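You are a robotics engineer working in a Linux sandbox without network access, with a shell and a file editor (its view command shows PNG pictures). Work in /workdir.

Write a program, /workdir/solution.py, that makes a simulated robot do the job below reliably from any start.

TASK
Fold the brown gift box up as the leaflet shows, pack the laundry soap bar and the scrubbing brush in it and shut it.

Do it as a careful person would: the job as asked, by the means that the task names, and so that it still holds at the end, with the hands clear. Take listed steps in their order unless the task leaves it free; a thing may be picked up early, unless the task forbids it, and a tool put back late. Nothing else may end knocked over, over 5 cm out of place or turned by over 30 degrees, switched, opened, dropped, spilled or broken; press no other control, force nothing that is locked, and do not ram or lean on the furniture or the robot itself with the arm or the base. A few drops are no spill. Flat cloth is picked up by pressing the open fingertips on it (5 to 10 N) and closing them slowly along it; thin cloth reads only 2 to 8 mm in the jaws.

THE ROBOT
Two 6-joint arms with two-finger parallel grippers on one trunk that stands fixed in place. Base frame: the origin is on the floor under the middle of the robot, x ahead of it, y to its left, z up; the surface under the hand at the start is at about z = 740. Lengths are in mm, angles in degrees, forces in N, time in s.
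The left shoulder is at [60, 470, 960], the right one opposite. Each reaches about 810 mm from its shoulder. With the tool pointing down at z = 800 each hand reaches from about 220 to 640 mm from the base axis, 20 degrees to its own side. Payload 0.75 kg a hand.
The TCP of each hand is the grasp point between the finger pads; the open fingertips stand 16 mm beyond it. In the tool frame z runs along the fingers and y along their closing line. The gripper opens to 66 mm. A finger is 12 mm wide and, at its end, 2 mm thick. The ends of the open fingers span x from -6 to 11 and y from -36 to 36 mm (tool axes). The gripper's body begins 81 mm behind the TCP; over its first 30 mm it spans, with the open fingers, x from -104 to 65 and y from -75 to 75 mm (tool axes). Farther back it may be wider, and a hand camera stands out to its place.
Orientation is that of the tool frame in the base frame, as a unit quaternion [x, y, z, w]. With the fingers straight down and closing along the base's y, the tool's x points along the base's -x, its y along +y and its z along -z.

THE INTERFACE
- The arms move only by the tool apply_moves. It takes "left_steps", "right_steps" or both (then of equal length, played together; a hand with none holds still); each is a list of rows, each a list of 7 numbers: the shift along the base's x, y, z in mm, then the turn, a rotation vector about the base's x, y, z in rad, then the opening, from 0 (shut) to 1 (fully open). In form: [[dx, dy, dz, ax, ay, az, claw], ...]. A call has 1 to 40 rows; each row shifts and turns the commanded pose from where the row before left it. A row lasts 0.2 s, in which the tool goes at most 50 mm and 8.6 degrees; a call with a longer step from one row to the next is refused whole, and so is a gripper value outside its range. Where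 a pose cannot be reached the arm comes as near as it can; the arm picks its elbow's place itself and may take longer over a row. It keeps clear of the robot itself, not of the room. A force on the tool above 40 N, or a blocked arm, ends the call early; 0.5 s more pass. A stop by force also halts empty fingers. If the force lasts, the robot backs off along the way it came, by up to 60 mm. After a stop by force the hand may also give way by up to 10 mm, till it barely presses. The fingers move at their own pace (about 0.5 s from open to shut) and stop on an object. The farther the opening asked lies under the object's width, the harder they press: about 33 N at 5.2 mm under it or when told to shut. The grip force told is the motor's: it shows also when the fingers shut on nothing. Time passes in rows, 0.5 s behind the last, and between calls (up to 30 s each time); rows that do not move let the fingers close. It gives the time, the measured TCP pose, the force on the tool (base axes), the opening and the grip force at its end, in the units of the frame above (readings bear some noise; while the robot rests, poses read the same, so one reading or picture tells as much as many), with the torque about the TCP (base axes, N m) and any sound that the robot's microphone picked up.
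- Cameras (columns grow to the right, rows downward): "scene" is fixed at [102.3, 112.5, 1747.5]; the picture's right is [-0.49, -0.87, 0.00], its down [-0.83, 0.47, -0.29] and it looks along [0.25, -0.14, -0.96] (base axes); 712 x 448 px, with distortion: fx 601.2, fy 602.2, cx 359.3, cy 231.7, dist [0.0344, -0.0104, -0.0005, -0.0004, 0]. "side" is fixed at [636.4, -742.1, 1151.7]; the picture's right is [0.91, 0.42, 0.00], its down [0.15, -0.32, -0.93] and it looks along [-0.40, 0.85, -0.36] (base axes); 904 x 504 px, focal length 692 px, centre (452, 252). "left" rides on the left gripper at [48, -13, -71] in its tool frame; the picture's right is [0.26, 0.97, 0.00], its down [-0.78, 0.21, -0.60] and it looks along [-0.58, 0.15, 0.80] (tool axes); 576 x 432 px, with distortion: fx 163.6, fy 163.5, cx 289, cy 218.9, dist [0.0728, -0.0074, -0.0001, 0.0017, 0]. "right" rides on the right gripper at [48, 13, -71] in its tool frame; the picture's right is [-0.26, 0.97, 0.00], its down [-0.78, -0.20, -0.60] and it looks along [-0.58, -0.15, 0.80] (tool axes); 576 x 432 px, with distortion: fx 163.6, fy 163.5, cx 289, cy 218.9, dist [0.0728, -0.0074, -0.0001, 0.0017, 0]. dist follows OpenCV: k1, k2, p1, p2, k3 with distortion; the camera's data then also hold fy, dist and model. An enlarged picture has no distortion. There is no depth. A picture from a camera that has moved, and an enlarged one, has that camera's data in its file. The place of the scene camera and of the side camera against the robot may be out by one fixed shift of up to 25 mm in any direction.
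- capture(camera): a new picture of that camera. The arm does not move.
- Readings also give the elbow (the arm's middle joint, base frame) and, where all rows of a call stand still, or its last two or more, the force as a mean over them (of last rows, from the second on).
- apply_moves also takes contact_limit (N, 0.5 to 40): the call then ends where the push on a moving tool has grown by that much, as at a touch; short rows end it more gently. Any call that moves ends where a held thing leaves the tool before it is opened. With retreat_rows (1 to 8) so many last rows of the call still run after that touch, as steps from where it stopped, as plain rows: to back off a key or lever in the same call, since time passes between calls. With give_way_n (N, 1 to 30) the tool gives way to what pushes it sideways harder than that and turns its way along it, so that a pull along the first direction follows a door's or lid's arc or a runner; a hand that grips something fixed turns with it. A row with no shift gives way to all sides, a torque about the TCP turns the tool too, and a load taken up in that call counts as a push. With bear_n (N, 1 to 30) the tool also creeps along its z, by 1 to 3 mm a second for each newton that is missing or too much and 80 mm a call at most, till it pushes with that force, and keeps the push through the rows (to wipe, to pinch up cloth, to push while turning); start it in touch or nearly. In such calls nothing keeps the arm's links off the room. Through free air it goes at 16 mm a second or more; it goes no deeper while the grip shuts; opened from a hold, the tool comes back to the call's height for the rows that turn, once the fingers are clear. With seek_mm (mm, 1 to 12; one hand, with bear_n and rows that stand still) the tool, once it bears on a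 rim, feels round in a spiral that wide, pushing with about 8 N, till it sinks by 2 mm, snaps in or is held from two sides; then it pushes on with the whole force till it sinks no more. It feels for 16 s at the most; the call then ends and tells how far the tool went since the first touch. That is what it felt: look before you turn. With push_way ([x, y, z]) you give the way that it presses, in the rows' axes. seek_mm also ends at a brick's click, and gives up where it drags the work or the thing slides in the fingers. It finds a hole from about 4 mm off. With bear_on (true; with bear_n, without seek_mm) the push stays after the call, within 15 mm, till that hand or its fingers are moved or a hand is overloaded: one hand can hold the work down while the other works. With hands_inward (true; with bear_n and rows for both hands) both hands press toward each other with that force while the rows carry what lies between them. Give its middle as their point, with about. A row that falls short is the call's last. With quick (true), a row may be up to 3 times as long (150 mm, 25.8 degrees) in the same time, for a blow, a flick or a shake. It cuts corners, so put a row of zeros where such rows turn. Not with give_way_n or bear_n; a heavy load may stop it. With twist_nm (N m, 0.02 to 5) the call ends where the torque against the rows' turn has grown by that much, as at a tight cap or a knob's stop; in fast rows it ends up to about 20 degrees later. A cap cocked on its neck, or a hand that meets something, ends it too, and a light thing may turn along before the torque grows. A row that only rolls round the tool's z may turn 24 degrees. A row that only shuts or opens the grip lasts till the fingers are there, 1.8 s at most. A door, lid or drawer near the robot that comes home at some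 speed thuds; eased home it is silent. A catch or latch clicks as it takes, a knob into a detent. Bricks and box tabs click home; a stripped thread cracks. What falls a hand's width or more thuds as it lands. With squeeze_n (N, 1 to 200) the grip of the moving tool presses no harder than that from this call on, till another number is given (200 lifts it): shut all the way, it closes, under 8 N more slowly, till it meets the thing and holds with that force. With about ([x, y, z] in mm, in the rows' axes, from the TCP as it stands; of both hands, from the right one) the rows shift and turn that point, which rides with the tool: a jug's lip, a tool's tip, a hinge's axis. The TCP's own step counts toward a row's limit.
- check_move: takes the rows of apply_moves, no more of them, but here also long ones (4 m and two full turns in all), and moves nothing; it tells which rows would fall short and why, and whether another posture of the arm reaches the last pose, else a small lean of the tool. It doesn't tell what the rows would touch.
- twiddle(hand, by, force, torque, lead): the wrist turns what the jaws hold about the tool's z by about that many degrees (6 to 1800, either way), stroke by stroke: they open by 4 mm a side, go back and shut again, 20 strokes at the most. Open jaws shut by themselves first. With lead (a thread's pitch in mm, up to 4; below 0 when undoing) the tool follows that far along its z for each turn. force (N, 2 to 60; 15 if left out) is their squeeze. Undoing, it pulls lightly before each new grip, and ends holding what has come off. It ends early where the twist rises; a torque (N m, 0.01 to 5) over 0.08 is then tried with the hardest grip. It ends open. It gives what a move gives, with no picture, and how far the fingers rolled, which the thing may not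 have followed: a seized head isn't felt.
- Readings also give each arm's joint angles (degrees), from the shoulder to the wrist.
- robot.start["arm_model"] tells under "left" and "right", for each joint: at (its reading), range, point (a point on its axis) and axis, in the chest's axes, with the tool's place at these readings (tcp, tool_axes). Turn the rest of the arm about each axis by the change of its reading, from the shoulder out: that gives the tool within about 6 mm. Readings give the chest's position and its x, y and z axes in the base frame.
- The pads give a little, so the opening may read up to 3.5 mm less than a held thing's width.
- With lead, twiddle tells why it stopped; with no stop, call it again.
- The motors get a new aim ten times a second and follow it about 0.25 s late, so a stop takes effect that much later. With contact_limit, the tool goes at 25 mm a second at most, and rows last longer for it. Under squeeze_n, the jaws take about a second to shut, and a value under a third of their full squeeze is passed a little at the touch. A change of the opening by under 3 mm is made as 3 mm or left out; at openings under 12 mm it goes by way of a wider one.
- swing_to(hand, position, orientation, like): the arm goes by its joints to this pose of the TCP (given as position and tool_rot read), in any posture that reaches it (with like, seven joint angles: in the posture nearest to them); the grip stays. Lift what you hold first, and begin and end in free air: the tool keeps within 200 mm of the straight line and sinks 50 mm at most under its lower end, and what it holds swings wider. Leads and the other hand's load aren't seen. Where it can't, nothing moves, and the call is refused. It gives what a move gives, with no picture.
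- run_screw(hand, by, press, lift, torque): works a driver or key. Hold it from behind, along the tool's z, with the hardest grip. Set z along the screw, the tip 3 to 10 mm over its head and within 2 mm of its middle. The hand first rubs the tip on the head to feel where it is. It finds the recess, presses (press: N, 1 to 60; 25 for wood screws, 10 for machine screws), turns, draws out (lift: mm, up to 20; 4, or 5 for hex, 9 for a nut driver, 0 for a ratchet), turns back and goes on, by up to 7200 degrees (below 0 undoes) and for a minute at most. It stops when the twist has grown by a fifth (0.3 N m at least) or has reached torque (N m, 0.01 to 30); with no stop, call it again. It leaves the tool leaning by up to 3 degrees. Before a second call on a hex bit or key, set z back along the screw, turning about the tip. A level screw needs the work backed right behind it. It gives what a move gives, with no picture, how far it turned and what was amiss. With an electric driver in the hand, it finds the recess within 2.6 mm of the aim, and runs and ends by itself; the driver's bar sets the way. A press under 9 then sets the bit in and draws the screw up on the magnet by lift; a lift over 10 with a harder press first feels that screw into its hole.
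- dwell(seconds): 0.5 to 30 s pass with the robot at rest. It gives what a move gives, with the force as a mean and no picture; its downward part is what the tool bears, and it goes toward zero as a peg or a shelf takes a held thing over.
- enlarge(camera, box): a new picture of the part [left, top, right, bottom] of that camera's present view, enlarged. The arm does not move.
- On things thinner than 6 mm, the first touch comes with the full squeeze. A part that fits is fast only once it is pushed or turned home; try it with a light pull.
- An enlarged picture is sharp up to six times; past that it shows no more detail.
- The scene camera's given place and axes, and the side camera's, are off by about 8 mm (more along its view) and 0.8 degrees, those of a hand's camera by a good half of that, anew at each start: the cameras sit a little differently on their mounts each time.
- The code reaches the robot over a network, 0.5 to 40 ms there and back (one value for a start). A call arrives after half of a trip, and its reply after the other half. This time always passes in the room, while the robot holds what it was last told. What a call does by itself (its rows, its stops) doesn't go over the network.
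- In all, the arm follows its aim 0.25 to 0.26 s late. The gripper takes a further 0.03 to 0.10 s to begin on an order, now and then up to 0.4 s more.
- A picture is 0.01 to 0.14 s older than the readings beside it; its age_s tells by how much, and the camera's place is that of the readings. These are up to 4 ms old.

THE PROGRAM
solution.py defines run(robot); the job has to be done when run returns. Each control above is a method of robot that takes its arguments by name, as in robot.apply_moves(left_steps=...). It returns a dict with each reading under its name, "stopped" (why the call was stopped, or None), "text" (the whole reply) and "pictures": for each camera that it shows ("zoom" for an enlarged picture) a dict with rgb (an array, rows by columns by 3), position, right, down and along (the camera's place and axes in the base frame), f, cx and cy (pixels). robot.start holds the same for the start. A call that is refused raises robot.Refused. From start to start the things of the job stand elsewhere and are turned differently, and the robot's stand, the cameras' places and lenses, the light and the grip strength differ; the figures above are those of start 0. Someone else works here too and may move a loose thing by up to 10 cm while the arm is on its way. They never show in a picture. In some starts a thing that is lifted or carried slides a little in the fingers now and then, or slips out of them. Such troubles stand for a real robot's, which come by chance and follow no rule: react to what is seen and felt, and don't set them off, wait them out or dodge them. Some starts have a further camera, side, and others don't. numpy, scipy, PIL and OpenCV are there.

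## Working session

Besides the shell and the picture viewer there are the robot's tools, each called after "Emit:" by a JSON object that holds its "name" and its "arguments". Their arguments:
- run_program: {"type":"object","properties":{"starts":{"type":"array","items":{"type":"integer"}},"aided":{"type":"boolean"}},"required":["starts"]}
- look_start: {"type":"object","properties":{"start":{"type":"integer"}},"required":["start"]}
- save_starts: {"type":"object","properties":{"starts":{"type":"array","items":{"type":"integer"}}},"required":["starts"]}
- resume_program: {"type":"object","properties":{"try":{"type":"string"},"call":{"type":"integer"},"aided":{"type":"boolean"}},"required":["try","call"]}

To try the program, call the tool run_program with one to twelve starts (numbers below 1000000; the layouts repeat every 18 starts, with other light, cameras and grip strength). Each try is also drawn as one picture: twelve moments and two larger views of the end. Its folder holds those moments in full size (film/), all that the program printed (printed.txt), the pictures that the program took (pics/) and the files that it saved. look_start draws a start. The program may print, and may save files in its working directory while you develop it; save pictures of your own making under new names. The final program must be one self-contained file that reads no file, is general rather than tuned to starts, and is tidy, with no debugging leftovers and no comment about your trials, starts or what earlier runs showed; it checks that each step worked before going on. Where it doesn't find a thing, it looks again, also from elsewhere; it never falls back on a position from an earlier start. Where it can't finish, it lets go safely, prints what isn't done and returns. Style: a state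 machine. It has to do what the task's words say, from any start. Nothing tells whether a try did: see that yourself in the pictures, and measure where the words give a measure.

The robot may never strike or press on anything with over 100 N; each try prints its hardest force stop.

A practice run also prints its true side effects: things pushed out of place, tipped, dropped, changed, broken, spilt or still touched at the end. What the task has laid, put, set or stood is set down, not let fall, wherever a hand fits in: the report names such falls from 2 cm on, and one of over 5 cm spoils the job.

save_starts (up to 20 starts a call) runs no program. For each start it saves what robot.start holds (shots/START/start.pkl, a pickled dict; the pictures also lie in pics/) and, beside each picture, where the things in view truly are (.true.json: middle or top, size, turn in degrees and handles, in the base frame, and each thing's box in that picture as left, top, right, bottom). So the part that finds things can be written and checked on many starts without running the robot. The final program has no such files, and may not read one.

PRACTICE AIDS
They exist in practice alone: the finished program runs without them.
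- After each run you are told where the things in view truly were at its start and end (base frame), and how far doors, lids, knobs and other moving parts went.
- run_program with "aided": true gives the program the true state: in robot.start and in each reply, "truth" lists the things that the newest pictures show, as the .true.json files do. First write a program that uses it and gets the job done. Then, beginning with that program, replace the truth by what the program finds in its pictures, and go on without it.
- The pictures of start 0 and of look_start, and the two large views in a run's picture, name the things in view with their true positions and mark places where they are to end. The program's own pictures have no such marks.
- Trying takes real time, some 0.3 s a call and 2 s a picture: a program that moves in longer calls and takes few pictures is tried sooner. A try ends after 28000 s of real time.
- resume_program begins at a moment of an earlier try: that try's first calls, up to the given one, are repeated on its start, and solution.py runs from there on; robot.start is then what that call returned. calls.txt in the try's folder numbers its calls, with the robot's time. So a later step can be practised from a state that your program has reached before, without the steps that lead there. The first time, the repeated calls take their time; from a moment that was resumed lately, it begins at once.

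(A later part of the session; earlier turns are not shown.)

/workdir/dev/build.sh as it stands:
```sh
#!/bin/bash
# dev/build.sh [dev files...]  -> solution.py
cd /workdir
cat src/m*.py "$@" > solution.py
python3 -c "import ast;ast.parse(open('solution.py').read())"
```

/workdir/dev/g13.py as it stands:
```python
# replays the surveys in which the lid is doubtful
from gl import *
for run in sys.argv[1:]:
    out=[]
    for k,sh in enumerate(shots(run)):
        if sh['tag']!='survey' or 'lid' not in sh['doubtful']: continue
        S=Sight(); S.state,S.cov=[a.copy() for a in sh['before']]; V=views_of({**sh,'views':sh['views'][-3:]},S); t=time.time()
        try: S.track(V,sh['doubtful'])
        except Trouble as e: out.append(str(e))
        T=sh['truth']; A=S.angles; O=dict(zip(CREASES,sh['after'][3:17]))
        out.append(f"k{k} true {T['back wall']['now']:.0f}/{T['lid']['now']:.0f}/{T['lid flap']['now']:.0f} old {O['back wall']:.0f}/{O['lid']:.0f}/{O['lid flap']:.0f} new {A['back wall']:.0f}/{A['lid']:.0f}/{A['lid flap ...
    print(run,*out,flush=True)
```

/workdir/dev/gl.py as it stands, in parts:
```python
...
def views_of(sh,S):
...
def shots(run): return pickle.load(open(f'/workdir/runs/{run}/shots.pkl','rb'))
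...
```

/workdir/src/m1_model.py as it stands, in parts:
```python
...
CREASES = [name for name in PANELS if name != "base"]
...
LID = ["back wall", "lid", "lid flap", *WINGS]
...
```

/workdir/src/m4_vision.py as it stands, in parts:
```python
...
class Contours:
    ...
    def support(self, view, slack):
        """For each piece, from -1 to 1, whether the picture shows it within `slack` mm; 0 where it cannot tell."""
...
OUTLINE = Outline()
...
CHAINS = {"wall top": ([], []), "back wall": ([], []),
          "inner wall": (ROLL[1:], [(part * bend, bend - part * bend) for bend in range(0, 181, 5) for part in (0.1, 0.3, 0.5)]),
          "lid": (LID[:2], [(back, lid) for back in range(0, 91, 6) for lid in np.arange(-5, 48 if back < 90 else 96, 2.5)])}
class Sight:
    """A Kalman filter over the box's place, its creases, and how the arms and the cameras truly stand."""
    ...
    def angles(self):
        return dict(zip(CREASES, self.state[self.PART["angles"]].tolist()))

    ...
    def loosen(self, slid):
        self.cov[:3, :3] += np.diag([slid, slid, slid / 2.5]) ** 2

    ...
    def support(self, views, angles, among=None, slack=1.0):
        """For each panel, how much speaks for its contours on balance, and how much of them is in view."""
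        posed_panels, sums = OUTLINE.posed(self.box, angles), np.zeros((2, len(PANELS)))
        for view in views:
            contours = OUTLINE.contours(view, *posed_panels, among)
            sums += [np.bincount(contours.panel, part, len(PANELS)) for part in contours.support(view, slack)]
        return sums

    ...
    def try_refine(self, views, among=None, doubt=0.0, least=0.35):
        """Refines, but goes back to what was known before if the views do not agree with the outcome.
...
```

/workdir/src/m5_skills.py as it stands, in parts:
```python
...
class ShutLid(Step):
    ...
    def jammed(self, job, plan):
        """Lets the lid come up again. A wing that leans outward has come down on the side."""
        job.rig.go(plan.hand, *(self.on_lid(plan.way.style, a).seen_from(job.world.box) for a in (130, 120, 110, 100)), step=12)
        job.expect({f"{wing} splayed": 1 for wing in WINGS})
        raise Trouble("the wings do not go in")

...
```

```bash
cd /workdir; sed -n 1,420p src/m5_skills.py
```

```text
# ---------------------------------------------------------------- the steps of folding

ANCHOR_PRESS = 22.0
SIDEWAYS = (-34, -22, -10, 0, 10, 22, 34)


@dataclass
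class Hinge:
    """A crease that lies on the table, with the length of board beyond it."""
    out: np.ndarray
    at: float
    length: float

    @property
    def along(self):
        return np.cross(Z, self.out)

    @property
    def axis(self):
        return np.cross(self.out, Z)

    def radial(self, angle):
        return self.out * cosd(angle) + Z * sind(angle)

    def point(self, angle, radius, offset):
        return self.out * self.at + self.along * offset + Z * BOARD / 2 + self.radial(angle) * radius

    def facing(self, finger, lean, sideways):
        """The tool's orientation with that finger's pad facing the crease, leaning back from it and sideways."""
        return turn(self.out, sideways) @ tool_axes(-self.out * sind(lean) - Z * cosd(lean), self.out * finger)


def hinge_of(name):
    return Hinge(PANELS[name].out, PANELS[name].at, PANELS[name].length)


def edge_of(name, angles):
    """The middle of a panel's outer edge."""
    panel = PANELS[name]
    return panel_frames(angles)[name](panel.out * (panel.at + panel.length))


def grid(xs, ys):
    return [np.array([x, y, BOARD]) for x in xs for y in ys]


class Step:
    """Something that one hand does to the box, mostly while the other hand pins the blank to the table."""
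    touched = ()
    anchors = None
    push = 5.0
    result = {}

    def surcharge(self, hand, way, world):
        """What a way costs beyond its own poses."""
        return 0.0

    def worked(self, angles):
        return all(angles[name] > 0.45 * angle for name, angle in self.result.items() if angle > 0)

    def approach(self, plan, world):
        """The poses from which the hands begin."""
        goals = {plan.hand: plan.way.keys[0].seen_from(world.box)}
        if plan.anchor:
            goals[OTHER[plan.hand]] = plan.anchor.keys[0].seen_from(world.box)
        return goals

    def look(self, job, plan):
        job.glance(OTHER[plan.hand] if plan.anchor else plan.hand)

    def anchor_cost(self, way, spots):
        """An anchor off the line of the push lets the blank swing round."""
        torque = self.push * abs(spots @ self.hinge.along - way.style.offset) / 1000
        return np.where(torque < 0.75, (torque / 0.45) ** 2, np.inf)

    def pin(self, job, plan, preload):
        """Presses the other hand's shut fingers on the blank, braced against the coming push. Returns the box's place."""
        hand, box = OTHER[plan.hand], job.world.box
        job.rig.press_on(hand, plan.anchor.keys[-1].seen_from(box), box.rot @ preload - ANCHOR_PRESS * Z)
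        return job.glance(plan.hand, slid=3.0)

    def unpin(self, job, plan):
        job.rig.lift_off(OTHER[plan.hand], HOVER - 20)


@dataclass
class Grip:
    """How the working finger stands to a crease."""
    finger: int
    offset: float
    rot: np.ndarray
    lean: float = 0.0
    top: float = 0.0


class Nick(Step):
    """Bends a flat panel for the first time, so that its edge stays off the table.

    One finger presses on the board behind the crease, the other pinches the panel's edge, and the hand tips over.
    """
    BEND = 33.0
    FIRST_LEAN = 6.0
    PRESS = 27.0
    SQUEEZE = 14.0

    def __init__(self, name, angles, offsets):
        self.name, self.hinge, self.touched = name, hinge_of(name), [name, PANELS[name].parent]
        self.result = {name: 12.0}
        hinge, ways = self.hinge, []
        for offset, finger, sideways in itertools.product(offsets, (1, -1), SIDEWAYS):
            grip = Grip(finger, offset, hinge.facing(finger, self.FIRST_LEAN, sideways))
            landed = tip_at(hinge.point(0, (hinge.length + JAW) / 2 + 0.7, offset) - Z * BOARD / 2, grip.rot, JAW, finger)
            level = swung(landed, finger, hinge.axis, self.FIRST_LEAN - 2.5)
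            bent = [swung(level, -finger, hinge.axis, a) for a in (self.BEND / 2, self.BEND)]
            ways.append(Way((sideways / 22) ** 2 + abs(offset) / 200, [landed.shifted(Z * HOVER), landed, *bent], grip))
        self.work = Choice(ways, [(1, angles), (3, {**angles, name: self.BEND})], self.touched)

    def surcharge(self, hand, way, world):
        """The outer finger needs the table under it."""
        return 0.0 if world.edge.inverse()(world.box(way.keys[1].tip(way.style.finger)))[0] > 15 else np.inf

    def perform(self, job, plan):
        rig, hand, finger = job.rig, plan.hand, plan.way.style.finger
        box = job.world.box
        axis, inward = box.rot @ self.hinge.axis, -box.rot @ self.hinge.out
        landing = plan.way.keys[1].seen_from(box)
        for _ in range(3):
            rig.press_on(hand, landing, -20 * Z)
            self.level(job, plan, axis)
            rig.push(hand, inward * 4)
            rig.go(hand, rig.aim[hand].opened(0), stuck=True, squeeze_n=self.SQUEEZE)
            pinch = rig.pose(hand)
            job.note(f"pinched {pinch.width:.1f}")
            if not self.hinge.length - 20 < pinch.width < self.hinge.length - 1:
                break
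            # The inner finger stands on the panel itself; the outer one has found the edge.
            self.let_go(rig, hand, finger)
            landing = tip_at(pinch.tip(finger) - inward * 3.5, turn(axis, -2) @ pinch.rot, JAW, finger)
        else:
            raise Trouble(f"no pinch across the crease of the {self.name}")
        for bend in (6, 7, 7, 7, 6):
            if rig.pose(hand).width < self.hinge.length - 8:
                break
            pinch = swung(rig.aim[hand].opened(rig.pose(hand).width), -finger, axis, bend)
            rig.go(hand, rig.sprung(hand, pinch, -0.6 * Z * (self.PRESS + rig.effort(hand)[2])).opened(0), angle=2.5, stuck=True)
            job.note(f"bent {rig.pose(hand).width:.1f}")
        self.let_go(rig, hand, finger)
        rig.go(hand, rig.aim[hand].shifted(Z * 45), step=25)

    def let_go(self, rig, hand, finger):
        """Eases the grip and the press, and opens fully only when the inner finger is off the board."""
        here = rig.pose(hand)
        eased = tip_at(here.tip(-finger), here.rot, min(JAW, here.width + 5), -finger)
        rig.go(hand, eased, eased.shifted(Z * 12), step=14)
        rig.go(hand, tip_at(here.tip(-finger) + Z * 14, here.rot, JAW, -finger), squeeze_n=200)

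    def level(self, job, plan, axis):
        """Tips the pressing hand until the inner finger bears the load and the outer one just clears the table."""
        rig, hand, finger = job.rig, plan.hand, plan.way.style.finger
        floor = None
        for _ in range(18):
            press = -rig.effort(hand)[2]
            balance = np.clip(rig.moment(hand) @ axis / max(press, 10) / (JAW / 2000), -1, 1)
            outer = rig.pose(hand).tip(finger)[2]
            if balance > -0.25:
                floor = outer
            job.note(f"level out {outer:.2f} bal {balance:.2f}")
            if floor is None:
                stride = -1.2
            elif balance > -0.65:
                stride = 1.2 if balance > 0.5 else 0.5
            elif outer - floor > 0.6:
                stride = 0.2 - (outer - floor)
            else:
                return
            tipped = swung(rig.aim[hand], finger * balance, axis, stride)
            rig.go(hand, rig.sprung(hand, tipped, Z * 0.5 * (press - self.PRESS)), stuck=True)
        raise Trouble("the fingers did not come level")


class Fold(Step):
    """Gets a finger under a panel's raised edge and bends it over, so far that it stands when it has sprung back."""
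    OPENING = 30.0
    TOE_IN = 6.0
    DEPTH = 11.0
    push = 7.0

    def __init__(self, name, angles, offsets, spots, top=165.0, press=29.0):
        self.name, self.top, self.press = name, top, press
        self.result = {name: 0.57 * top - 7.5}
        self.result.update({ear: -35.0 for ear in EARS if PANELS[ear].parent == name})
        self.hinge, self.touched = self.crease(angles)
        self.start = np.clip(np.degrees(np.arcsin(self.edge_height(angles) / self.hinge.length)), 4, 70)
        bends, ways = np.linspace(45, top, 4), []
        for offset, finger, lean, sideways in itertools.product(offsets, (1, -1), (16, 24, 32), SIDEWAYS):
            grip = Grip(finger, offset, self.hinge.facing(finger, lean, sideways), lean)
            outside = self.on_arc(grip, self.start).shifted(self.hinge.out * 20)
            keys = [outside.shifted(Z * HOVER), outside, *(self.on_arc(grip, a) for a in bends)]
            ways.append(Way((sideways / 34) ** 2 + ((lean - 24) / 14) ** 2, keys, grip))
        stages = [{**angles, name: a} for a in bends]
        self.work = Choice(ways, [(1, angles), *enumerate(stages, 2)], self.touched)
        self.anchors = Choice(anchor_ways(lying(spots, angles)), [(1, stage) for stage in stages[1:]])

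    def crease(self, angles):
        return hinge_of(self.name), [self.name]

    def edge_height(self, angles):
        return min(edge_of(self.name, angles)[2], self.hinge.length)

    def on_arc(self, grip, angle):
        """While the panel is low its edge rests on the pad; then the fingertip bears on its face."""
        slope = max(90 - grip.lean - self.TOE_IN, angle)
        edge = self.hinge.point(angle, self.hinge.length, grip.offset)
        lowest = 3.5 + 6 * abs(grip.rot[2, 0])
        depth = min(self.DEPTH, (edge[2] - lowest) / sind(slope)) if angle < 90 else self.DEPTH
        return tip_at(edge - self.hinge.radial(slope) * depth, grip.rot, self.OPENING, grip.finger)

    def force_at(self, angle):
        """Across the panel to bend it, and toward the crease to keep the hold while the panel is low."""
        return self.hinge.radial(angle + 90) * 300 / self.hinge.length - self.hinge.radial(angle) * np.interp(angle, (15, 80), (7, 0))

    def sweep(self, job, plan, angles):
        box = job.world.box
        stops = ({plan.hand: (self.on_arc(plan.way.style, a).seen_from(box), box.rot @ self.force_at(a))} for a in angles)
        job.rig.follow(stops, most=6, note=job.note)

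    def perform(self, job, plan):
        rig, hand = job.rig, plan.hand
        box = self.pin(job, plan, self.hinge.out * 4)
        rig.go(hand, plan.way.keys[1].seen_from(box), step=25)
        rig.go(hand, self.on_arc(plan.way.style, self.start).shifted(self.hinge.out * 11).seen_from(box))
        rig.settle(hand, within=1.2)
        rig.go(hand, self.on_arc(plan.way.style, self.start).shifted(-self.hinge.out * 2).seen_from(box), step=7)
        reach = min(self.top, 150)
        self.sweep(job, plan, [self.start + 4, *np.linspace(self.start + 16, reach, int((reach - self.start) / 26) + 2)])
        if self.press:
            for share in (0.6, 0.85, 1, 1):
                rig.hold_force(hand, box.rot @ self.hinge.radial(self.top + 85) * self.press * share, tries=1)
                job.note("press")
        back = [self.on_arc(plan.way.style, a).seen_from(box) for a in np.linspace(reach, self.result[self.name] - 9, 4)]
        rig.go(hand, *back, back[-1].shifted(Z * 45 + box.rot @ self.hinge.out * 15), step=20)
        self.unpin(job, plan)


class StandSide(Fold):
    """Pushes a side upright again. Tucking its ears leaves it leaning outward."""
    push = 3.0

    def __init__(self, name, angles, spots):
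        super().__init__(name, angles, (-30, 0, 30), spots, top=94.0, press=0.0)
        self.result = {name: 85.0}


class RaiseFront(Fold):
    """Lifts the front wall, with the wall top and the inner wall on it, until it stands against the sides."""

    def __init__(self, angles):
        spots = grid((-55, -25, 0, 25, 55), (-10, 20, 45))
        super().__init__("front wall", angles, (-20, 0, 20), spots, top=92.0, press=0.0)

    def crease(self, angles):
        reach = np.linalg.norm(edge_of("inner wall", angles)[1:] + (76.5, 0))
        return Hinge(-Y, 76.5, reach), ROLL

    def edge_height(self, angles):
        return min(edge_of("inner wall", angles)[2], self.hinge.length)


@functools.cache
def ear_frame(name, angle, side_angle):
    return panel_frames({PANELS[name].parent: side_angle, name: angle})[name]


class TuckEar(Step):
    """Sweeps an ear round until it nearly lies against its side, so that it stays turned in.

    A push on the ear's top edge tips the side over, so the finger leans such that its tip pushes, low down.
    """
    RADIUS = 45.0
    HEIGHT = 18.0
    TOP = 55.8
    LAST = 172.0

    def __init__(self, name, angles):
        side = PANELS[name].parent
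        self.name, self.touched, self.result = name, [name, side], {name: 88.0, side: 72.0}
        self.up, self.away, self.side_angle = PANELS[side].out, PANELS[name].out, angles[side]
        self.start, ways = angles[name] - 17, []
        normals = np.array([ear_frame(name, a, 88.0).rot[:, 2] for a in (5, 55)])
        inside = ear_frame(name, min(0, angles[name]), self.side_angle).inverse()
        for (lean, rot), finger in itertools.product(tool_turns((10, 19, 28), 30, 20), (1, -1)):
            low = (FINGER_EDGES * (1, finger, 1) @ rot.T @ normals.T).max() < 0.04 or self.start > 30
            for tilt in (0, 20, 36) if low and finger * rot[:, 1] @ normals[0] < -0.6 else ():
                grip = Grip(finger, 0.0, rot, tilt)
                first, *rest = (self.on_arc(grip, a) for a in (self.start, 45, 90, 130, self.LAST))
                if min(inside(first.tip(-finger) - rot[:, 2] * above)[2] for above in (0, 38)) > 12:
                    cost = (lean / 26) ** 2 + tilt / 90 + (70 - self.yielded(grip)) / 20
                    ways.append(Way(cost, [first.shifted(Z * 75), first, *rest], grip))
        self.work = Choice(ways, [(key, {**angles, side: 80}) for key in range(1, 6)], self.touched)
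        spots = lying(grid(-self.up[0] * np.array([0, 25, 50]), (-105, -50, -25, 0, 25, 50, 105)), angles)
        self.anchors = Choice(anchor_ways(spots), [(1, angles), (1, {**angles, name: 90})])

    def tool_at(self, grip, angle):
        """The hand leans outward at first, and may tilt inward as the ear comes round."""
        return turn(np.cross(self.up, Z), np.interp(angle, (60, 150), (0, grip.lean))) @ grip.rot

    def yielded(self, grip):
        """The angle to which the side gives way in the end, until only the fingertip bears on the ear."""
        edges = FINGER_EDGES * (1, grip.finger, 1) @ self.tool_at(grip, self.LAST).T
        return float(np.clip(np.round(np.degrees(np.arctan2(edges[:, 2], edges @ self.up)).min() - 2), 48, 68))

    def frame(self, grip, angle):
        side_angle = np.interp(angle, (0, 70, 110, 150), (self.side_angle, 89, 84, self.yielded(grip)))
        return ear_frame(self.name, angle, side_angle)

    def on_arc(self, grip, angle):
        """The pose in which the finger just touches the ear at this angle."""
        frame, tool, height = self.frame(grip, angle), self.tool_at(grip, angle), self.HEIGHT
        rot = (frame.rot.T @ tool) * (1, grip.finger, 1)
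        tips, edges = FINGER_CORNERS @ rot.T, FINGER_EDGES @ rot.T
        tops = tips + edges * ((self.TOP - height - tips @ self.up) / (edges @ self.up))[:, None]
        tip = self.up * (91.5 + height) + self.away * (73.2 + self.RADIUS) - Z * max(tips[:, 2].max(), tops[:, 2].max())
        return tip_at(frame(tip), tool, np.interp(angle, (0, 60, 115, 150), (JAW, 40, 36, 14)), grip.finger)

    def anchor_cost(self, way, spots):
        return (np.linalg.norm(spots - self.up * 91.5 - self.away * 73.2, axis=1) / 220) ** 2 + (abs(spots[:, 1]) > 76)

    def sweep(self, job, plan):
        """The stops of the finger. They end early where the ear goes no further."""
        box, grip = job.world.box, plan.way.style
        for self.reached in (*np.linspace(self.start, 142, int((142 - self.start) / 28) + 2)[1:], 158, self.LAST):
            pose = self.on_arc(grip, self.reached).seen_from(box)
            yield {plan.hand: (pose, box.rot @ self.frame(grip, self.reached).rot[:, 2] * 3)}
            if job.rig.lag(plan.hand, pose) > 17:
                return

    def perform(self, job, plan):
        rig, hand, grip = job.rig, plan.hand, plan.way.style
        box = self.pin(job, plan, np.zeros(3))
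        rig.go(hand, plan.way.keys[1].seen_from(box), step=25)
        rig.settle(hand, within=3, tries=1)
        rig.follow(self.sweep(job, plan), most=4, note=job.note)
        back = [self.on_arc(grip, a).seen_from(box) for a in np.minimum((140, 115, 95), self.reached - np.array([25, 40, 55]))]
        rig.go(hand, *back, back[-1].shifted(Z * 65), step=20)
        self.unpin(job, plan)


RIDGE = np.array([0.0, -71.0, 61.0])
FRONT = [*ROLL, *EARS[:2]]


def ridge_ways():
    """Shut fingers that press on the top of the front wall, with their breadth across it and best on its inner edge."""
    ways = []
    for way in anchor_ways([RIDGE + X * x for x in (-72, -50, -25, 0, 25, 50, 72)], (0, 14, 27, 38), 30, 30):
        _, across, rise = way.keys[1].rot[:, 0]
        if abs(across) > 0.55 and abs(way.keys[1].rot[1, 2]) < sind(24):
            ways.append(replace(way, cost=way.cost + 4 * max(0, rise / across)))
    return ways


class PressTabs(Step):
    """Presses the rolled wall down and rocks it a little, so that its tabs click into their slots."""
    name = "tabs"
    touched = FRONT
    result = {"front wall": 90.0, "wall top": 90.0, "inner wall": 90.0, "tabs": 1}
    PRESS = 24.0

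    def __init__(self, angles):
        self.work = Choice(ridge_ways(), [(1, angles)], self.touched)

    def rock(self, job, hand):
        for push in (-5, 10, -10, 10, -5):
            job.rig.push(hand, job.world.box.rot @ Y * push)
        job.note("rocked")

    def check(self, job):
        if "click" not in job.rig.heard:
            raise Trouble("the tabs did not click")

    def perform(self, job, plan):
        job.rig.press_on(plan.hand, plan.way.keys[1].seen_from(job.world.box), -self.PRESS * Z)
        self.rock(job, plan.hand)
        job.rig.lift_off(plan.hand, HOVER - 20)
        self.check(job)


class RollOver(Step):
    """Rolls the inner wall over the front ears and pinches it to the front wall, while the other hand presses it home."""
    # The leading fingertip's y and z, the tool's lean and opening, and the push along y and z.
    OVER = [(-135, 80, 25, 30, 1, 0), (-110, 95, 25, 30, 3, 0), (-80, 100, 25, 30, 4, 0), (-62, 98, 22, 34, 4, -1),
            (-45, 89, 15, 42, 2, -3), (-33, 76, 8, 52, 0, -4), (-27, 60, 3, 60, 0, -6)]
    AGAIN = [(-76, 72, 32, 66, 0, 0), (-52, 79, 32, 66, 3, 0), (-34, 81, 30, 66, 4, 0), (-20, 77, 24, 66, 4, 0),
             (-17, 63, 12, 64, 3, -3)]
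    DOWN = [(-27, 47, 0, 60, -1, -6), (-30, 35, 0, 58, -3, -5), (-37, 25, 0, 50, -4, -4), (-46, 17, 0, 42, -5, -2),
            (-54, 14, 0, 34, -6, 0)]
    name = "inner wall"
    touched = FRONT
    push = 8.0
    pinched = {"front wall": 90.0, "wall top": 70.0, "inner wall": 110.0}
    result = PressTabs.result

    def __init__(self, angles):
        self.hinge, rolled = hinge_of("front wall"), {**angles, **self.pinched}
        if angles["wall top"] + angles["inner wall"] > 70:
            self.path = np.array(self.AGAIN + self.DOWN, float)
        else:
            self.path = np.array(self.OVER + self.DOWN, float)
            leaning = self.hinge.length * (self.hinge.radial(min(angles["front wall"], 90)) - Z)
            self.path[:2, :2] += np.outer((1, 0.67), leaning[1:])
        ways = []
        for offset, finger, sideways in itertools.product((-52, -30, 30, 52), (1, -1), SIDEWAYS[1:-1]):
            grip = Grip(finger, offset, None, sideways)
            keys = [self.at(grip, *self.path[row, :4]) for row in (0, 2, -6, -3, -1)]
            ways.append(Way((sideways / 26) ** 2, [keys[0].shifted(Z * 65), *keys], grip))
        self.work = Choice(ways, [(1, angles), (4, rolled), (5, rolled)], self.touched)
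        spots = lying(grid((-55, -25, 0, 25, 55), (20, 45, 100, 120)), angles)
        self.anchors = Choice(anchor_ways(spots), [(1, {**angles, "front wall": 90.0}), (1, rolled)])
```

```bash
cd /workdir; sed -n 421,760p src/m5_skills.py
```

```text
        self.tabs = PressTabs(rolled)

    def at(self, grip, y, z, lean, width):
        return tip_at(np.array([grip.offset, y, z]), self.hinge.facing(grip.finger, lean, grip.lean), width, -grip.finger)

    def anchor_cost(self, way, spots):
        return super().anchor_cost(way, spots) + 0.5 * (spots[:, 1] > 76)

    def pressers(self, hand, pinch, world):
        """The ways in which the other hand can press on the ridge beside the pinch, with their costs, cheapest first."""
        mine = arm_balls(hand, pinch.tcp + np.outer((0, 70), Z), np.array([pinch.rot] * 2), np.array([20, 60]))
        numbers, costs, balls = self.tabs.work.within_reach(OTHER[hand], world)
        costs = costs + crowding(arm_gap(mine, balls).min(1))
        return [(costs[i], self.tabs.work.ways[numbers[i]]) for i in np.argsort(costs) if costs[i] < np.inf]

    def surcharge(self, hand, way, world):
        pressers = self.pressers(hand, self.at(way.style, -68, 12, 0, 20).seen_from(world.box), world)
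        return pressers[0][0] / 2 if pressers else np.inf

    def roll(self, job, plan):
        rig, hand, grip, box = job.rig, plan.hand, plan.way.style, job.world.box
        rig.go(hand, plan.way.keys[1].seen_from(box), step=25)
        rig.settle(hand, within=3, tries=1)
        stops = ({hand: (self.at(grip, *row[:4]).seen_from(box), box.rot @ (0, *row[4:]))} for row in self.path[1:])
        rig.follow(stops, most=6, note=job.note)

    def pinch(self, job, plan):
        """Draws the inner wall in until it is upright, with the tabs over their slots."""
        rig, hand, box = job.rig, plan.hand, job.world.box
        rig.go(hand, rig.sprung(hand, self.at(plan.way.style, -69, 14, 0, 0).seen_from(box), box.rot @ (0, -4, 2)), step=12)
        for force in ((-7, 5), (-3, 2), (-11, 6), (-4, 2), (-13, 7)):
            rig.hold_force(hand, box.rot @ (0, *force), tries=1, within=0)
            job.note(f"pinch {rig.pose(hand).width:.1f}")
            if rig.pose(hand).width < 10:
                break
        if rig.pose(hand).width > 14:
            raise Trouble("the inner wall did not come upright")
        rig.hold_force(hand, -4 * Z, tries=1)
        job.expect(self.pinched)

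    def press_ridge(self, job, plan):
        rig, other, world = job.rig, OTHER[plan.hand], job.world
        self.unpin(job, plan)
        for _, press in self.pressers(plan.hand, rig.pose(plan.hand), world)[:40:3]:
            if route := find_route(rig, world, {other: press.keys[0].seen_from(world.box)}, busy=plan.hand):
                go_along(rig, route)
                rig.settle(other, within=3, tries=1)
                return rig.press_on(other, press.keys[1].seen_from(job.glance(other, slid=3.0)), -self.tabs.PRESS * Z)
        raise Trouble("the other hand cannot get at the ridge")

    def latch(self, job, plan):
        """Eases the pinch by degrees, so that the inner wall slides down before it can spring away from the slots."""
        rig, hand, other = job.rig, plan.hand, OTHER[plan.hand]
        job.note("pressed")
        for squeeze in (9, 6, 4):
            if "click" not in rig.heard:
                rig.go(hand, *[rig.aim[hand]] * 3, stuck=True, squeeze_n=squeeze)
                job.note(f"eased {rig.pose(hand).width:.1f} {rig.reply[hand + '_grasp_force']}")
            if "click" not in rig.heard:
                self.tabs.rock(job, other)
        here = rig.pose(hand)
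        rig.go(hand, *[rig.aim[hand].opened(here.width + 5)] * 2, stuck=True, squeeze_n=200)
        rig.go(hand, here.opened(26))
        self.tabs.rock(job, other)

    def let_go(self, job, plan):
        """Opens wide, or else an inner wall that springs back would hook the box to the hand."""
        rig, finger, here = job.rig, plan.way.style.finger, job.rig.pose(plan.hand)
        wide = tip_at(here.tip(finger) + job.world.box.rot @ (0, -9, 3), here.rot, 30 if "click" in rig.heard else 62, finger)
        rig.go(plan.hand, wide, squeeze_n=200, step=16)
        rig.go(plan.hand, wide, wide.shifted(Z * 75), step=16)

    def perform(self, job, plan):
        self.pin(job, plan, -Y * 3)
        self.roll(job, plan)
        try:
            for phase in (self.pinch, self.press_ridge, self.latch):
                phase(job, plan)
        finally:
            self.let_go(job, plan)
        self.unpin(job, plan)
        self.tabs.check(job)


class RaiseBack(Step):
    """Takes a standing wing between the fingers, draws the lid and the back wall up by it, and leaves it leaning inward."""
    name = "back wall"
    touched = WINGS
    TOP, INWARD = 86.0, 10.0

    def __init__(self, angles, wings=WINGS):
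        self.angles, self.start, ways = angles, np.clip(angles["back wall"], 0, self.TOP - 8), []
        self.release = max(46.0, self.start)
        self.result = {"back wall": max(27.0, self.start), "lid": angles["lid"], **{f"{wing} splayed": 0 for wing in wings}}
        turns, sides = np.linspace(self.start, self.TOP, 4), [PANELS[wing].out[0] for wing in wings]
        for side, finger, inward, first, last in itertools.product(sides, (1, -1), (-6, 2, 10), (-30, -10, 10, 30), (30, 36, 42)):
            grip = Grip(finger, side, turn(Y, -side * inward) @ tool_axes(-Z, X * finger), first, last)
            keys = [self.at(grip, a, 34) for a in turns]
            cost = ((inward - 4) / 14) ** 2 + (first + 30) / 120 + (42 - last) / 30
            ways.append(Way(cost, [keys[0].shifted(turn(X, self.start / 2) @ Z * 65), *keys, self.clear(grip)], grip))
        stages = [self.stage(a) for a in turns]
        self.work = Choice(ways, enumerate(stages, 1), self.touched)
        packed = any(angles[name] for name in SIZES)
        spots = [RIDGE + X * x for x in (-55, -25, 0, 25, 55)] if packed else grid((-55, -30, 0, 30, 55), (-38, -12, 14))
        holds = anchor_ways(spots, (0, 12, 22, 32), rolls=30)
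        self.anchors = Choice(holds, [(0, self.stage(self.release)), (1, stages[-1])], FRONT if packed else ())

    def stage(self, angle):
        """The lid's crease gives a little, so that the hand never pulls the boards straight."""
        return {**self.angles, "back wall": angle, "lid": self.angles["lid"] + 6 * (angle - self.start) / (self.TOP - self.start)}

    def at(self, grip, angle, width, inward=0.0):
        """The hand leans less than the wing turns; the wing pivots between the fingertips."""
        wing = panel_frames(self.stage(angle))[WINGS[int(grip.offset > 0)]]
        rot = turn(X, np.interp(angle, (0, self.TOP), (grip.lean, grip.top))) @ grip.rot
        return tip_at(wing((grip.offset * 120, 190, BOARD / 2 + 2)) - X * grip.offset * inward, rot, width)

    def clear(self, grip):
        return self.at(grip, self.release, 30, self.INWARD).shifted((0, -25, 40))

    def anchor_cost(self, way, spots):
        return np.minimum((14 - spots[:, 1]) / 80, 0.65)

    def perform(self, job, plan):
        rig, hand, grip = job.rig, plan.hand, plan.way.style
        box = self.pin(job, plan, np.zeros(3))
        rig.go(hand, self.at(grip, self.start, 34).seen_from(box), step=25)
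        rig.settle(hand, within=2, tries=1)
        rig.go(hand, *[rig.aim[hand].opened(0)] * 4)
        job.note(f"gripped {rig.pose(hand).width:.1f}")
        rig.go(hand, *(self.at(grip, a, 0).seen_from(box) for a in np.linspace(self.start, self.TOP, 10)[1:]), step=20)
        job.note(f"raised {rig.pose(hand).width:.1f}")
        lowering = np.linspace((self.TOP, 0), (self.release, self.INWARD), 5)[1:]
        rig.go(hand, *(self.at(grip, a, 0, inward).seen_from(box) for a, inward in lowering), step=20)
        job.note(f"lowered {rig.pose(hand).width:.1f}")
        here = rig.aim[hand].opened(30)
        rig.go(hand, here, here, self.clear(grip).seen_from(box), step=20)
        self.unpin(job, plan)


SHUT_CORNERS = np.vstack([FINGER_CORNERS, FINGER_CORNERS * (1, -1, 1)])
SHUT_EDGES = np.vstack([FINGER_EDGES, FINGER_EDGES * (1, -1, 1)])


def slant(rot, toward):
    """By how much the flank of the shut fingers that faces `toward` leans back from the upright."""
    edges = SHUT_EDGES @ rot.T
    return np.degrees(np.arctan2(-edges @ toward, edges[:, 2])).min()


def corner_at(point, rot, toward):
    """The pose in which that corner of the shut fingertips which lies farthest `toward` is at a point."""
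    corners = SHUT_CORNERS @ rot.T
    reach = corners @ toward
    return tip_at(point - corners[reach > reach.max() - 0.7].mean(0), rot)


class ShutLid(Step):
    """One hand pushes the lid over and bears on it. The other holds the box at first, and then turns the flap in.

    Only the flap's spring against the inner wall keeps the lid shut, so it is bent no further than it has to be.
    """
    name = "lid"
    touched = ["lid", "lid flap"]
    result = {"back wall": 90.0, "lid": 90.0, "lid flap": 90.0}
    CREASE = np.array([0.0, 76.5, 58.7])
    POISED, ENTERED = 153.0, 163.5  # directions of the lid
    # The y and z of the tucking fingertips, their push along y and z, and the push on the lid along y and z.
    STROKE = [(-90, 82, 1.5, -0.5, -1, -2), (-80, 75, 3, -1, -3, -3), (-70, 72, 4, 0, -4, -4), (-61, 70, 5, 0, -5, -5)]

    def __init__(self, angles):
        self.angles, self.hinge, ways = angles, hinge_of("back wall"), []
        self.creased = angles["lid"] > 15
        self.unpinned = np.clip(92 + angles["lid"], 133, 143)
        self.start = min(angles["back wall"] + angles["lid"], self.unpinned - 5)
        self.upright = np.clip(92 + angles["lid"] if self.creased else 100 + 1.6 * max(0, angles["lid"]), self.start + 5, self.unpinned)
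        turns = np.linspace(self.start, self.POISED, 5)[1:]
        overhang = max(edge_of(name, angles)[1] for name in self.touched)
        for offset, (lean, rot) in itertools.product((-36, -18, 0, 18, 36), tool_turns((15, 26, 34, 42), 30, 30)):
            on_flap = max(0, 95 - self.start - angles["lid flap"] - slant(rot, -Y)) * (not self.creased)
            if slant(rot, -Y) > max(33 - self.start, -10) and on_flap < 20:
                grip = Grip(0, offset, rot, slant(rot, -Y))
                outside = self.on_lid(grip, self.start)
                outside = outside.shifted(Y * (24 + max(0, overhang - outside.tip()[1])))
                keys = [outside.shifted(Z * 60), outside, *(self.on_lid(grip, a) for a in turns)]
                cost = (lean / 55) ** 2 + abs(offset) / 90 + max(0, 42 - self.start - grip.lean) / 15 + on_flap / 12
                ways.append(Way(cost, keys, grip))
        self.work = Choice(ways, [(1, angles), *enumerate(map(self.stage, turns), 2)], self.touched)
        holds, least = [], 1 + 1.3 * (self.unpinned - 133)
        for x, (lean, rot) in itertools.product((-36, -18, 0, 18, 36), tool_turns((26, 32, 38, 44), 20, 30)):
            if least < slant(rot, Y) < least + 15:
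                erect = turn(X, -slant(rot, Y)) @ rot
                waiting, tucking = (corner_at(np.array([x, y, z]), erect, Y) for y, z in ((-122, 105), self.STROKE[-1][:2]))
                holds.append(Way((lean / 55) ** 2, [waiting, corner_at(RIDGE + (x, -2, 0), rot, -Z), tucking], RIDGE + X * x))
        self.anchors = Choice(holds, [(0, self.stage(self.POISED)), (1, self.stage(self.unpinned))], FRONT)

    def stage(self, direction):
        """The creases when the lid points this way. The back wall comes upright before the lid bends much further."""
        back = np.interp(direction, (self.start, self.upright), (self.angles["back wall"], 90))
        return {**self.angles, "back wall": back, "lid": direction - back}

    def on_lid(self, grip, direction):
        """At first the lid's edge rests on the flank of the fingers; then their tips bear on its face.

        A lid that is creased already is pushed low down at first, so that its wings do not come down behind the box.
        Once the box stands free the tips slip toward the crease, or else they would drag it along.
        """
        slope = max(90 - grip.lean, direction)
        edge = panel_frames(self.stage(direction))["lid"]((grip.offset, PANELS["lid flap"].at + BOARD / 2, 0))
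        if self.creased:
            depth = np.interp(direction, (self.upright - 1, self.upright + 3, self.POISED), (115, 38, 50))
        else:
            depth = np.interp(direction, (self.unpinned - 3, self.POISED), (24, 50))
        return corner_at(edge - self.hinge.radial(slope) * depth, grip.rot, self.hinge.radial(slope + 90))

    def before_flap(self, hold, y, z):
        """The pose in which the tucking fingertips, with their flank upright, reach in to this y and z."""
        return hold.keys[2].shifted(np.array([0, y, z]) - (0, *self.STROKE[-1][:2]))

    def anchor_cost(self, way, spots):
        return ((spots[:, 0] - way.style.offset) / 24) ** 2

    def direction(self, job, plan):
        """Where the lid points, as the fingers on it tell."""
        _, y, z = job.world.box.inverse()(job.rig.pose(plan.hand).tip()) - self.CREASE
        return np.degrees(np.arctan2(z, y)) % 360 + 2

    def bearing(self, job, direction):
        """The pose that takes the lid on from where it was poised to this direction."""
        poised, pose = self.poised
        box = job.world.box
        tip = self.CREASE + turn(self.hinge.axis, direction - poised) @ (box.inverse()(pose.tip()) - self.CREASE)
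        return tip_at(box(tip - self.hinge.radial(direction) * 0.3 * max(0, direction - poised)), pose.rot)

    def swing_over(self, job, plan):
        rig, hand, other, grip = job.rig, plan.hand, OTHER[plan.hand], plan.way.style
        rig.go(other, plan.anchor.keys[1].shifted(Z * 40).seen_from(job.world.box))
        rig.press_on(other, plan.anchor.keys[1].seen_from(job.world.box), -18 * Z)
        box = job.glance(hand, slid=3.0)
        rig.go(hand, plan.way.keys[1].seen_from(box), step=25)
        rig.settle(hand, within=3, tries=1)
        directions = np.union1d(np.linspace(self.start, self.unpinned + 3, 14), (self.upright - 1, self.upright + 3))
        rig.go(hand, *(self.on_lid(grip, a).seen_from(box) for a in directions), step=20)
        job.note("over")
        if rig.effort(hand) @ box.rot @ (0, -1, -1) > 12.5:
            self.jammed(job, plan)
        here = rig.pose(other).opened(0)
        rig.go(other, here, here.shifted(Z * 8), here.shifted(box.rot @ (0, -40, 30)), plan.anchor.keys[0].seen_from(box), step=14)
        rig.go(hand, *(self.on_lid(grip, a).seen_from(box) for a in np.linspace(self.unpinned + 3, self.POISED, 3)[1:]), step=8)
        job.note("down")

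    def jammed(self, job, plan):
        """Lets the lid come up again. A wing that leans outward has come down on the side."""
        job.rig.go(plan.hand, *(self.on_lid(plan.way.style, a).seen_from(job.world.box) for a in (130, 120, 110, 100)), step=12)
        job.expect({f"{wing} splayed": 1 for wing in WINGS})
        raise Trouble("the wings do not go in")

    def poise(self, job, plan):
        rig, other = job.rig, OTHER[plan.hand]
        if self.direction(job, plan) < self.POISED - 12:
            self.jammed(job, plan)
        rig.settle(other, within=2, tries=1)
        job.expect({"back wall": 90.0}, doubt=1.5)
        job.expect({"lid": self.direction(job, plan) - 90}, doubt=3.0)
        box = job.glance(other, slid=6.0)
        self.poised = self.direction(job, plan), rig.pose(plan.hand)
        rig.go(other, self.before_flap(plan.anchor, -106, 94).seen_from(box), step=14)
        rig.settle(other, within=2, tries=1)
        job.note(f"poised {self.poised[0]:.0f}")

    def stops(self, job, plan):
        """The flap is turned in under the poised lid. Then the lid comes down, and a flap that sticks is turned further."""
        box, other = job.world.box, OTHER[plan.hand]

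        def stop(direction, y, z, *push):
            return {other: (self.before_flap(plan.anchor, y, z).seen_from(box), box.rot @ (0, *push[:2])),
                    plan.hand: (self.bearing(job, direction), box.rot @ (0, *push[2:]))}

        yield from (stop(self.POISED, *row) for row in self.STROKE)
        y, z, *push = self.STROKE[-1]
        for _ in range(3):
            if self.reach(job, plan) < y - 2.5:
                yield stop(self.POISED, y, z, *push)
        further = 0.0
        for _ in range(8):
            if (before := self.direction(job, plan)) > self.ENTERED:
                return
            goal = max(before, self.POISED - 2) + 3.5
            yield stop(goal, np.interp(goal, (161, 167), (y + further, y - 6)), z, *push)
            further = min(5.0, further + 2.5 * (self.direction(job, plan) < before + 1))

    def reach(self, job, plan):
        """The y to which the tucking fingertips have come."""
        pose = job.rig.pose(OTHER[plan.hand]).seen_from(job.world.box.inverse())
        return (pose.tip() + SHUT_CORNERS @ pose.rot.T)[:, 1].max()

    def tuck_flap(self, job, plan):
        rig, other = job.rig, OTHER[plan.hand]
        for _ in range(3):
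            self.poise(job, plan)
            rig.follow(self.stops(job, plan), most=5, step=8, note=job.note)
            entered = self.direction(job, plan) > self.ENTERED - 1.5 and self.reach(job, plan) > -73
            if not entered:
                rig.go(plan.hand, self.bearing(job, self.POISED - 3), step=8)
            box = job.world.box
            rig.go(other, rig.pose(other).opened(0).shifted(box.rot @ (0, -14, 4)), plan.anchor.keys[0].seen_from(box), step=12)
            job.note("let go")
            if entered:
                return
        raise Trouble("the flap did not go in")

    def press_home(self, job, plan):
        rig, hand = job.rig, plan.hand
        rig.follow(({hand: (self.bearing(job, a), -4 * Z)} for a in (173, 180)), most=3, step=8, note=job.note)
        for _ in range(5):
            if rig.effort(hand)[2] < -14:
                break
            rig.push(hand, -Z * 5)
            job.note("down")
        rig.lift_off(hand, HOVER - 20)

    def perform(self, job, plan):
        for phase in (self.swing_over, self.tuck_flap, self.press_home):
            phase(job, plan)


def lying(spots, angles):
    """Those spots that lie well within a panel that is flat on the table."""
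    frames = panel_frames(angles)
    flat = [PANELS[name].outline for name, frame in frames.items() if frame.rot[2, 2] > cosd(4)]
    return [spot for spot in spots if any(cuboid_distance(spot[:2], o.min(0), o.max(0)) < -8 for o in flat)]
```

```bash
cd /workdir
cat dev/gl.py; dev/build.sh dev/harness.py; timeout 300 python3 dev/g13.py 070_start31 070_start27 070_start20
```

```text
# gl.py RUN.. : replays the glances of runs; prints those with a low agreement
from vt import *
def views_of(sh,S):
    V=[]
    for src,p,r in sh['views']:
        p={**p,'rgb':cv2.imdecode(p['rgb'],1)}
        rd=lambda h:Pose(np.array(r[h+'_position'],float),Rotation.from_quat(r[h+'_tool_rot']).as_matrix(),float(np.clip(r[h+'_width'],0,66)))
        v=View(src,p,rd(src) if src in HANDS else None); v.camera=S.camera(v)
        balls=[arm_balls(h,*vars(S.calibration(h).true_pose(rd(h))).values()) for h in HANDS]
        v.mask(np.vstack(balls),np.tile(ARM_RADII,2),[(Frame(np.eye(3),np.zeros(3)),*map(np.array,PLATFORM))]); V.append(v)
    return V
def shots(run): return pickle.load(open(f'/workdir/runs/{run}/shots.pkl','rb'))
if __name__=='__main__':
  for run in sys.argv[1:]:
    out=[]
    for k,sh in enumerate(shots(run)):
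        if sh['tag']!='glance': continue
        S=Sight(); S.state,S.cov=[a.copy() for a in sh['before']]; V=views_of(sh,S)
        S.loosen(3.0); S.loosen_arm(V[0].source,2.5); S.refine(V); su,w=S.support(V,S.angles).sum(1); out.append((su/(w+4),k,sh['calls'],w))
    out.sort(); print(run,len(out),'median %.2f'%np.median([o[0] for o in out]),' '.join(f'k{k}#{c}:{a:.2f}/{w:.0f}' for a,k,c,w in out[:8]),flush=True)
070_start31 k80 true 27/-1/51 old 26/-0/49 new 27/-1/49 2s; k92 true 88/95/85 old 85/91/89 new 84/49/47 2s;
070_start27 k86 true 28/-0/47 old 27/0/45 new 26/2/45 2s; k100 true 44/18/48 old 29/48/43 new 40/22/35 2s; k104 true 44/20/48 old 39/27/12 new 42/22/44 2s; k110 true 44/20/48 old 102/78/91 new 45/18/45 2s;
070_start20 k83 true 26/-0/54 old 23/5/50 new 22/7/50 2s; k95 true 88/95/85 old 85/91/67 new 91/88/90 2s;
```

```bash
cd /workdir; cat dev/sv.py; cat > dev/g14.py <<'E'
# scores of lid hypotheses in the surveys in which the lid is doubtful
from gl import *
for run in sys.argv[1:]:
    for k,sh in enumerate(shots(run)):
        if sh['tag']!='survey' or 'lid' not in sh['doubtful']: continue
        T=sh['truth']
        S=Sight(); S.state,S.cov=[a.copy() for a in sh['before']]; V=views_of({**sh,'views':sh['views'][-3:]},S)
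        if S.angles['back wall']<60 and T['back wall']['now']<40: continue
        def carried(creases): return OUTLINE.carries[:, np.isin(CREASES, list(creases))].any(1)
        S.loosen(5.0); ok=S.try_refine(V,~carried(sh['doubtful']),doubt=1.5)
        among=carried(LID[:2])&~carried(['lid flap'])
        A=S.angles
        def sc(b,l,f=None): 
            return S.support(V,{**A,'back wall':b,'lid':l,**({} if f is None else {'lid flap':f})},among,1.5).sum(1)
        ch=CHAINS['lid'][1]; s=np.array([sc(*c) for c in ch]); o=np.argsort(-s[:,0])[:3]
        print(run,k,ok,sh['doubtful'],f"true {T['back wall']['now']:.0f}/{T['lid']['now']:.0f}",'prior %.0f/%.0f'%(A['back wall'],A['lid']),sc(A['back wall'],A['lid']).round(1),'truth',sc(T['back wall']['now'],T['lid']['now']).round(1),[(ch[i][0],float(ch[i][1]),s[i].round(1).tolist()) for i in o],flush=True)
E
timeout 550 python3 dev/g14.py 070_start31 070_start27 070_start20 070_start22 070_start23 070_start25 070_start34 070_start35 070_start28 070_start24 070_start33
```

```text
# usage: sv.py RUN k [k..]  : overlays of the k-th look ; importable helpers
from vt import *
def looks(run): return pickle.load(open(sorted(glob.glob('/workdir/runs/'+run+'*'))[-1]+'/shots.pkl','rb'))
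def rebuild(L,after=False):
    S=Sight(); S.state,S.cov=L['before'][0].copy(),L['before'][1].copy()
    if after: S.state=L['after'].copy()
    P=[{**p,'rgb':cv2.imdecode(p['rgb'],1)} for c,p,r in L['views']][-3:]
    return S,P,[make_view(S,c,p,r) for (c,_,r),p in zip(L['views'][-3:],P)]
def true_state(L):
    T=L['truth']; b=T['brown gift box']; return np.array([*b['centre'][:2],b['yaw']]),{n:T[n]['now'] if n in T else 0 for n in CREASES}
if __name__=='__main__':
    Ls=looks(sys.argv[1]); ims=[]; print([(k,L['tag'][0],L['calls']) for k,L in enumerate(Ls)])
    for k in sys.argv[2:]:
        S,P,V=rebuild(Ls[int(k)],True); row=[overlay(p,v,S.box,S.angles,432/p['rgb'].shape[0],True) for p,v in zip(P,V)]
        ims+=row+[row[0]*0]*(3-len(row))
    if ims: sheet(ims,3)
070_start31 92 True ['back wall', 'lid', 'lid flap'] true 88/95 prior 90/90 [19.9 64. ] truth [17.5 50.7] [(84, 47.5, [34.1, 96.1]), (84, 45.0, [31.5, 94.7]), (90, 85.0, [29.9, 79.2])]
070_start27 100 False ['back wall', 'lid', 'lid flap'] true 44/18 prior 90/55 [-15.4  87.2] truth [-32.4  65.7] [(78, 37.5, [4.2, 42.9]), (78, 35.0, [3.2, 42.0]), (72, -5.0, [1.8, 59.0])]
070_start27 104 False ['back wall', 'lid', 'lid flap'] true 44/20 prior 90/62 [-52.8  88.7] truth [-46.6  61.7] [(48, 20.0, [-3.3, 61.6]), (54, 10.0, [-4.9, 58.3]), (48, 17.5, [-13.5, 59.2])]
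070_start27 110 False ['back wall', 'lid', 'lid flap'] true 44/20 prior 90/59 [-52.2  68.8] truth [-39.3  56.1] [(72, 0.0, [0.9, 47.2]), (78, -5.0, [-0.8, 46.5]), (72, -2.5, [-1.1, 49.0])]
070_start20 95 True ['back wall', 'lid', 'lid flap'] true 88/95 prior 90/90 [39.6 41.2] truth [12.8 36.4] [(90, 85.0, [60.0, 64.7]), (90, 82.5, [53.6, 69.4]), (90, 87.5, [52.2, 54.1])]
070_start22 89 True ['back wall', 'lid', 'lid flap'] true 88/95 prior 90/90 [57.2 60.6] truth [44.2 52. ] [(90, 85.0, [79.1, 87.6]), (90, 82.5, [72.0, 88.5]), (90, 87.5, [71.5, 75.7])]
070_start23 79 True ['back wall', 'lid', 'lid flap'] true 88/95 prior 90/90 [26.8 56.9] truth [45.6 49.6] [(90, 85.0, [41.7, 74.9]), (90, 82.5, [40.0, 80.5]), (90, 87.5, [37.1, 67.3])]
070_start25 92 True ['back wall', 'lid', 'lid flap'] true 88/95 prior 90/90 [45.1 45.3] truth [43.5 43.8] [(90, 85.0, [68.8, 73.8]), (90, 82.5, [64.0, 77.1]), (90, 87.5, [60.0, 60.8])]
070_start34 84 True ['back wall', 'lid', 'lid flap'] true 88/95 prior 90/90 [29.7 72.5] truth [31.8 49.9] [(90, 87.5, [43.7, 87.8]), (90, 85.0, [39.9, 88.5]), (90, 90.0, [29.7, 72.5])]
070_start35 96 True ['back wall', 'lid', 'lid flap'] true 88/95 prior 90/90 [32.  64.2] truth [45.2 49.1] [(90, 87.5, [39.0, 71.0]), (90, 85.0, [34.9, 71.7]), (90, 90.0, [32.0, 64.2])]
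070_start28 81 False ['back wall', 'lid', 'lid flap'] true 46/21 prior 89/52 [-66.1  71.1] truth [-86.3  90.1] [(78, 25.0, [-28.1, 30.5]), (78, 22.5, [-29.4, 31.5]), (84, 17.5, [-29.9, 34.2])]
070_start28 85 False ['back wall', 'lid', 'lid flap'] true 65/20 prior 90/64 [-76.9  90. ] truth [-69.7  73.2] [(90, 5.0, [-31.8, 39.4]), (84, 10.0, [-34.0, 41.1]), (84, 12.5, [-34.7, 40.9])]
070_start28 89 False ['back wall', 'lid', 'lid flap'] true 41/19 prior 86/45 [-48.6  63.6] truth [-73.9  87.2] [(60, 17.5, [-10.4, 73.0]), (72, 0.0, [-12.3, 68.9]), (66, 7.5, [-12.5, 68.0])]
070_start28 95 False ['back wall', 'lid', 'lid flap'] true 46/21 prior 90/55 [-64.1  75.8] truth [-71.4  91.2] [(78, -2.5, [-9.0, 72.1]), (78, 7.5, [-11.9, 63.5]), (84, 0.0, [-13.2, 63.9])]
070_start24 86 True ['back wall', 'lid', 'lid flap'] true 11/-3 prior 90/90 [ 8.9 64.5] truth [66.4 82.2] [(6, 2.5, [69.7, 79.4]), (12, -5.0, [65.3, 82.2]), (6, 5.0, [64.5, 81.3])]
070_start33 82 True ['back wall', 'lid', 'lid flap'] true 17/-3 prior 90/90 [-5.5 63.1] truth [55.5 68.4] [(18, -5.0, [57.3, 69.6]), (12, 5.0, [54.3, 70.3]), (18, -2.5, [52.2, 70.7])]
070_start33 87 True ['back wall', 'lid', 'lid flap'] true 7/-3 prior 90/90 [-2.1 68.1] truth [61.5 68.4] [(6, 0.0, [60.2, 68.2]), (6, -2.5, [60.1, 67.4]), (0, 7.5, [58.0, 70.2])]
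```

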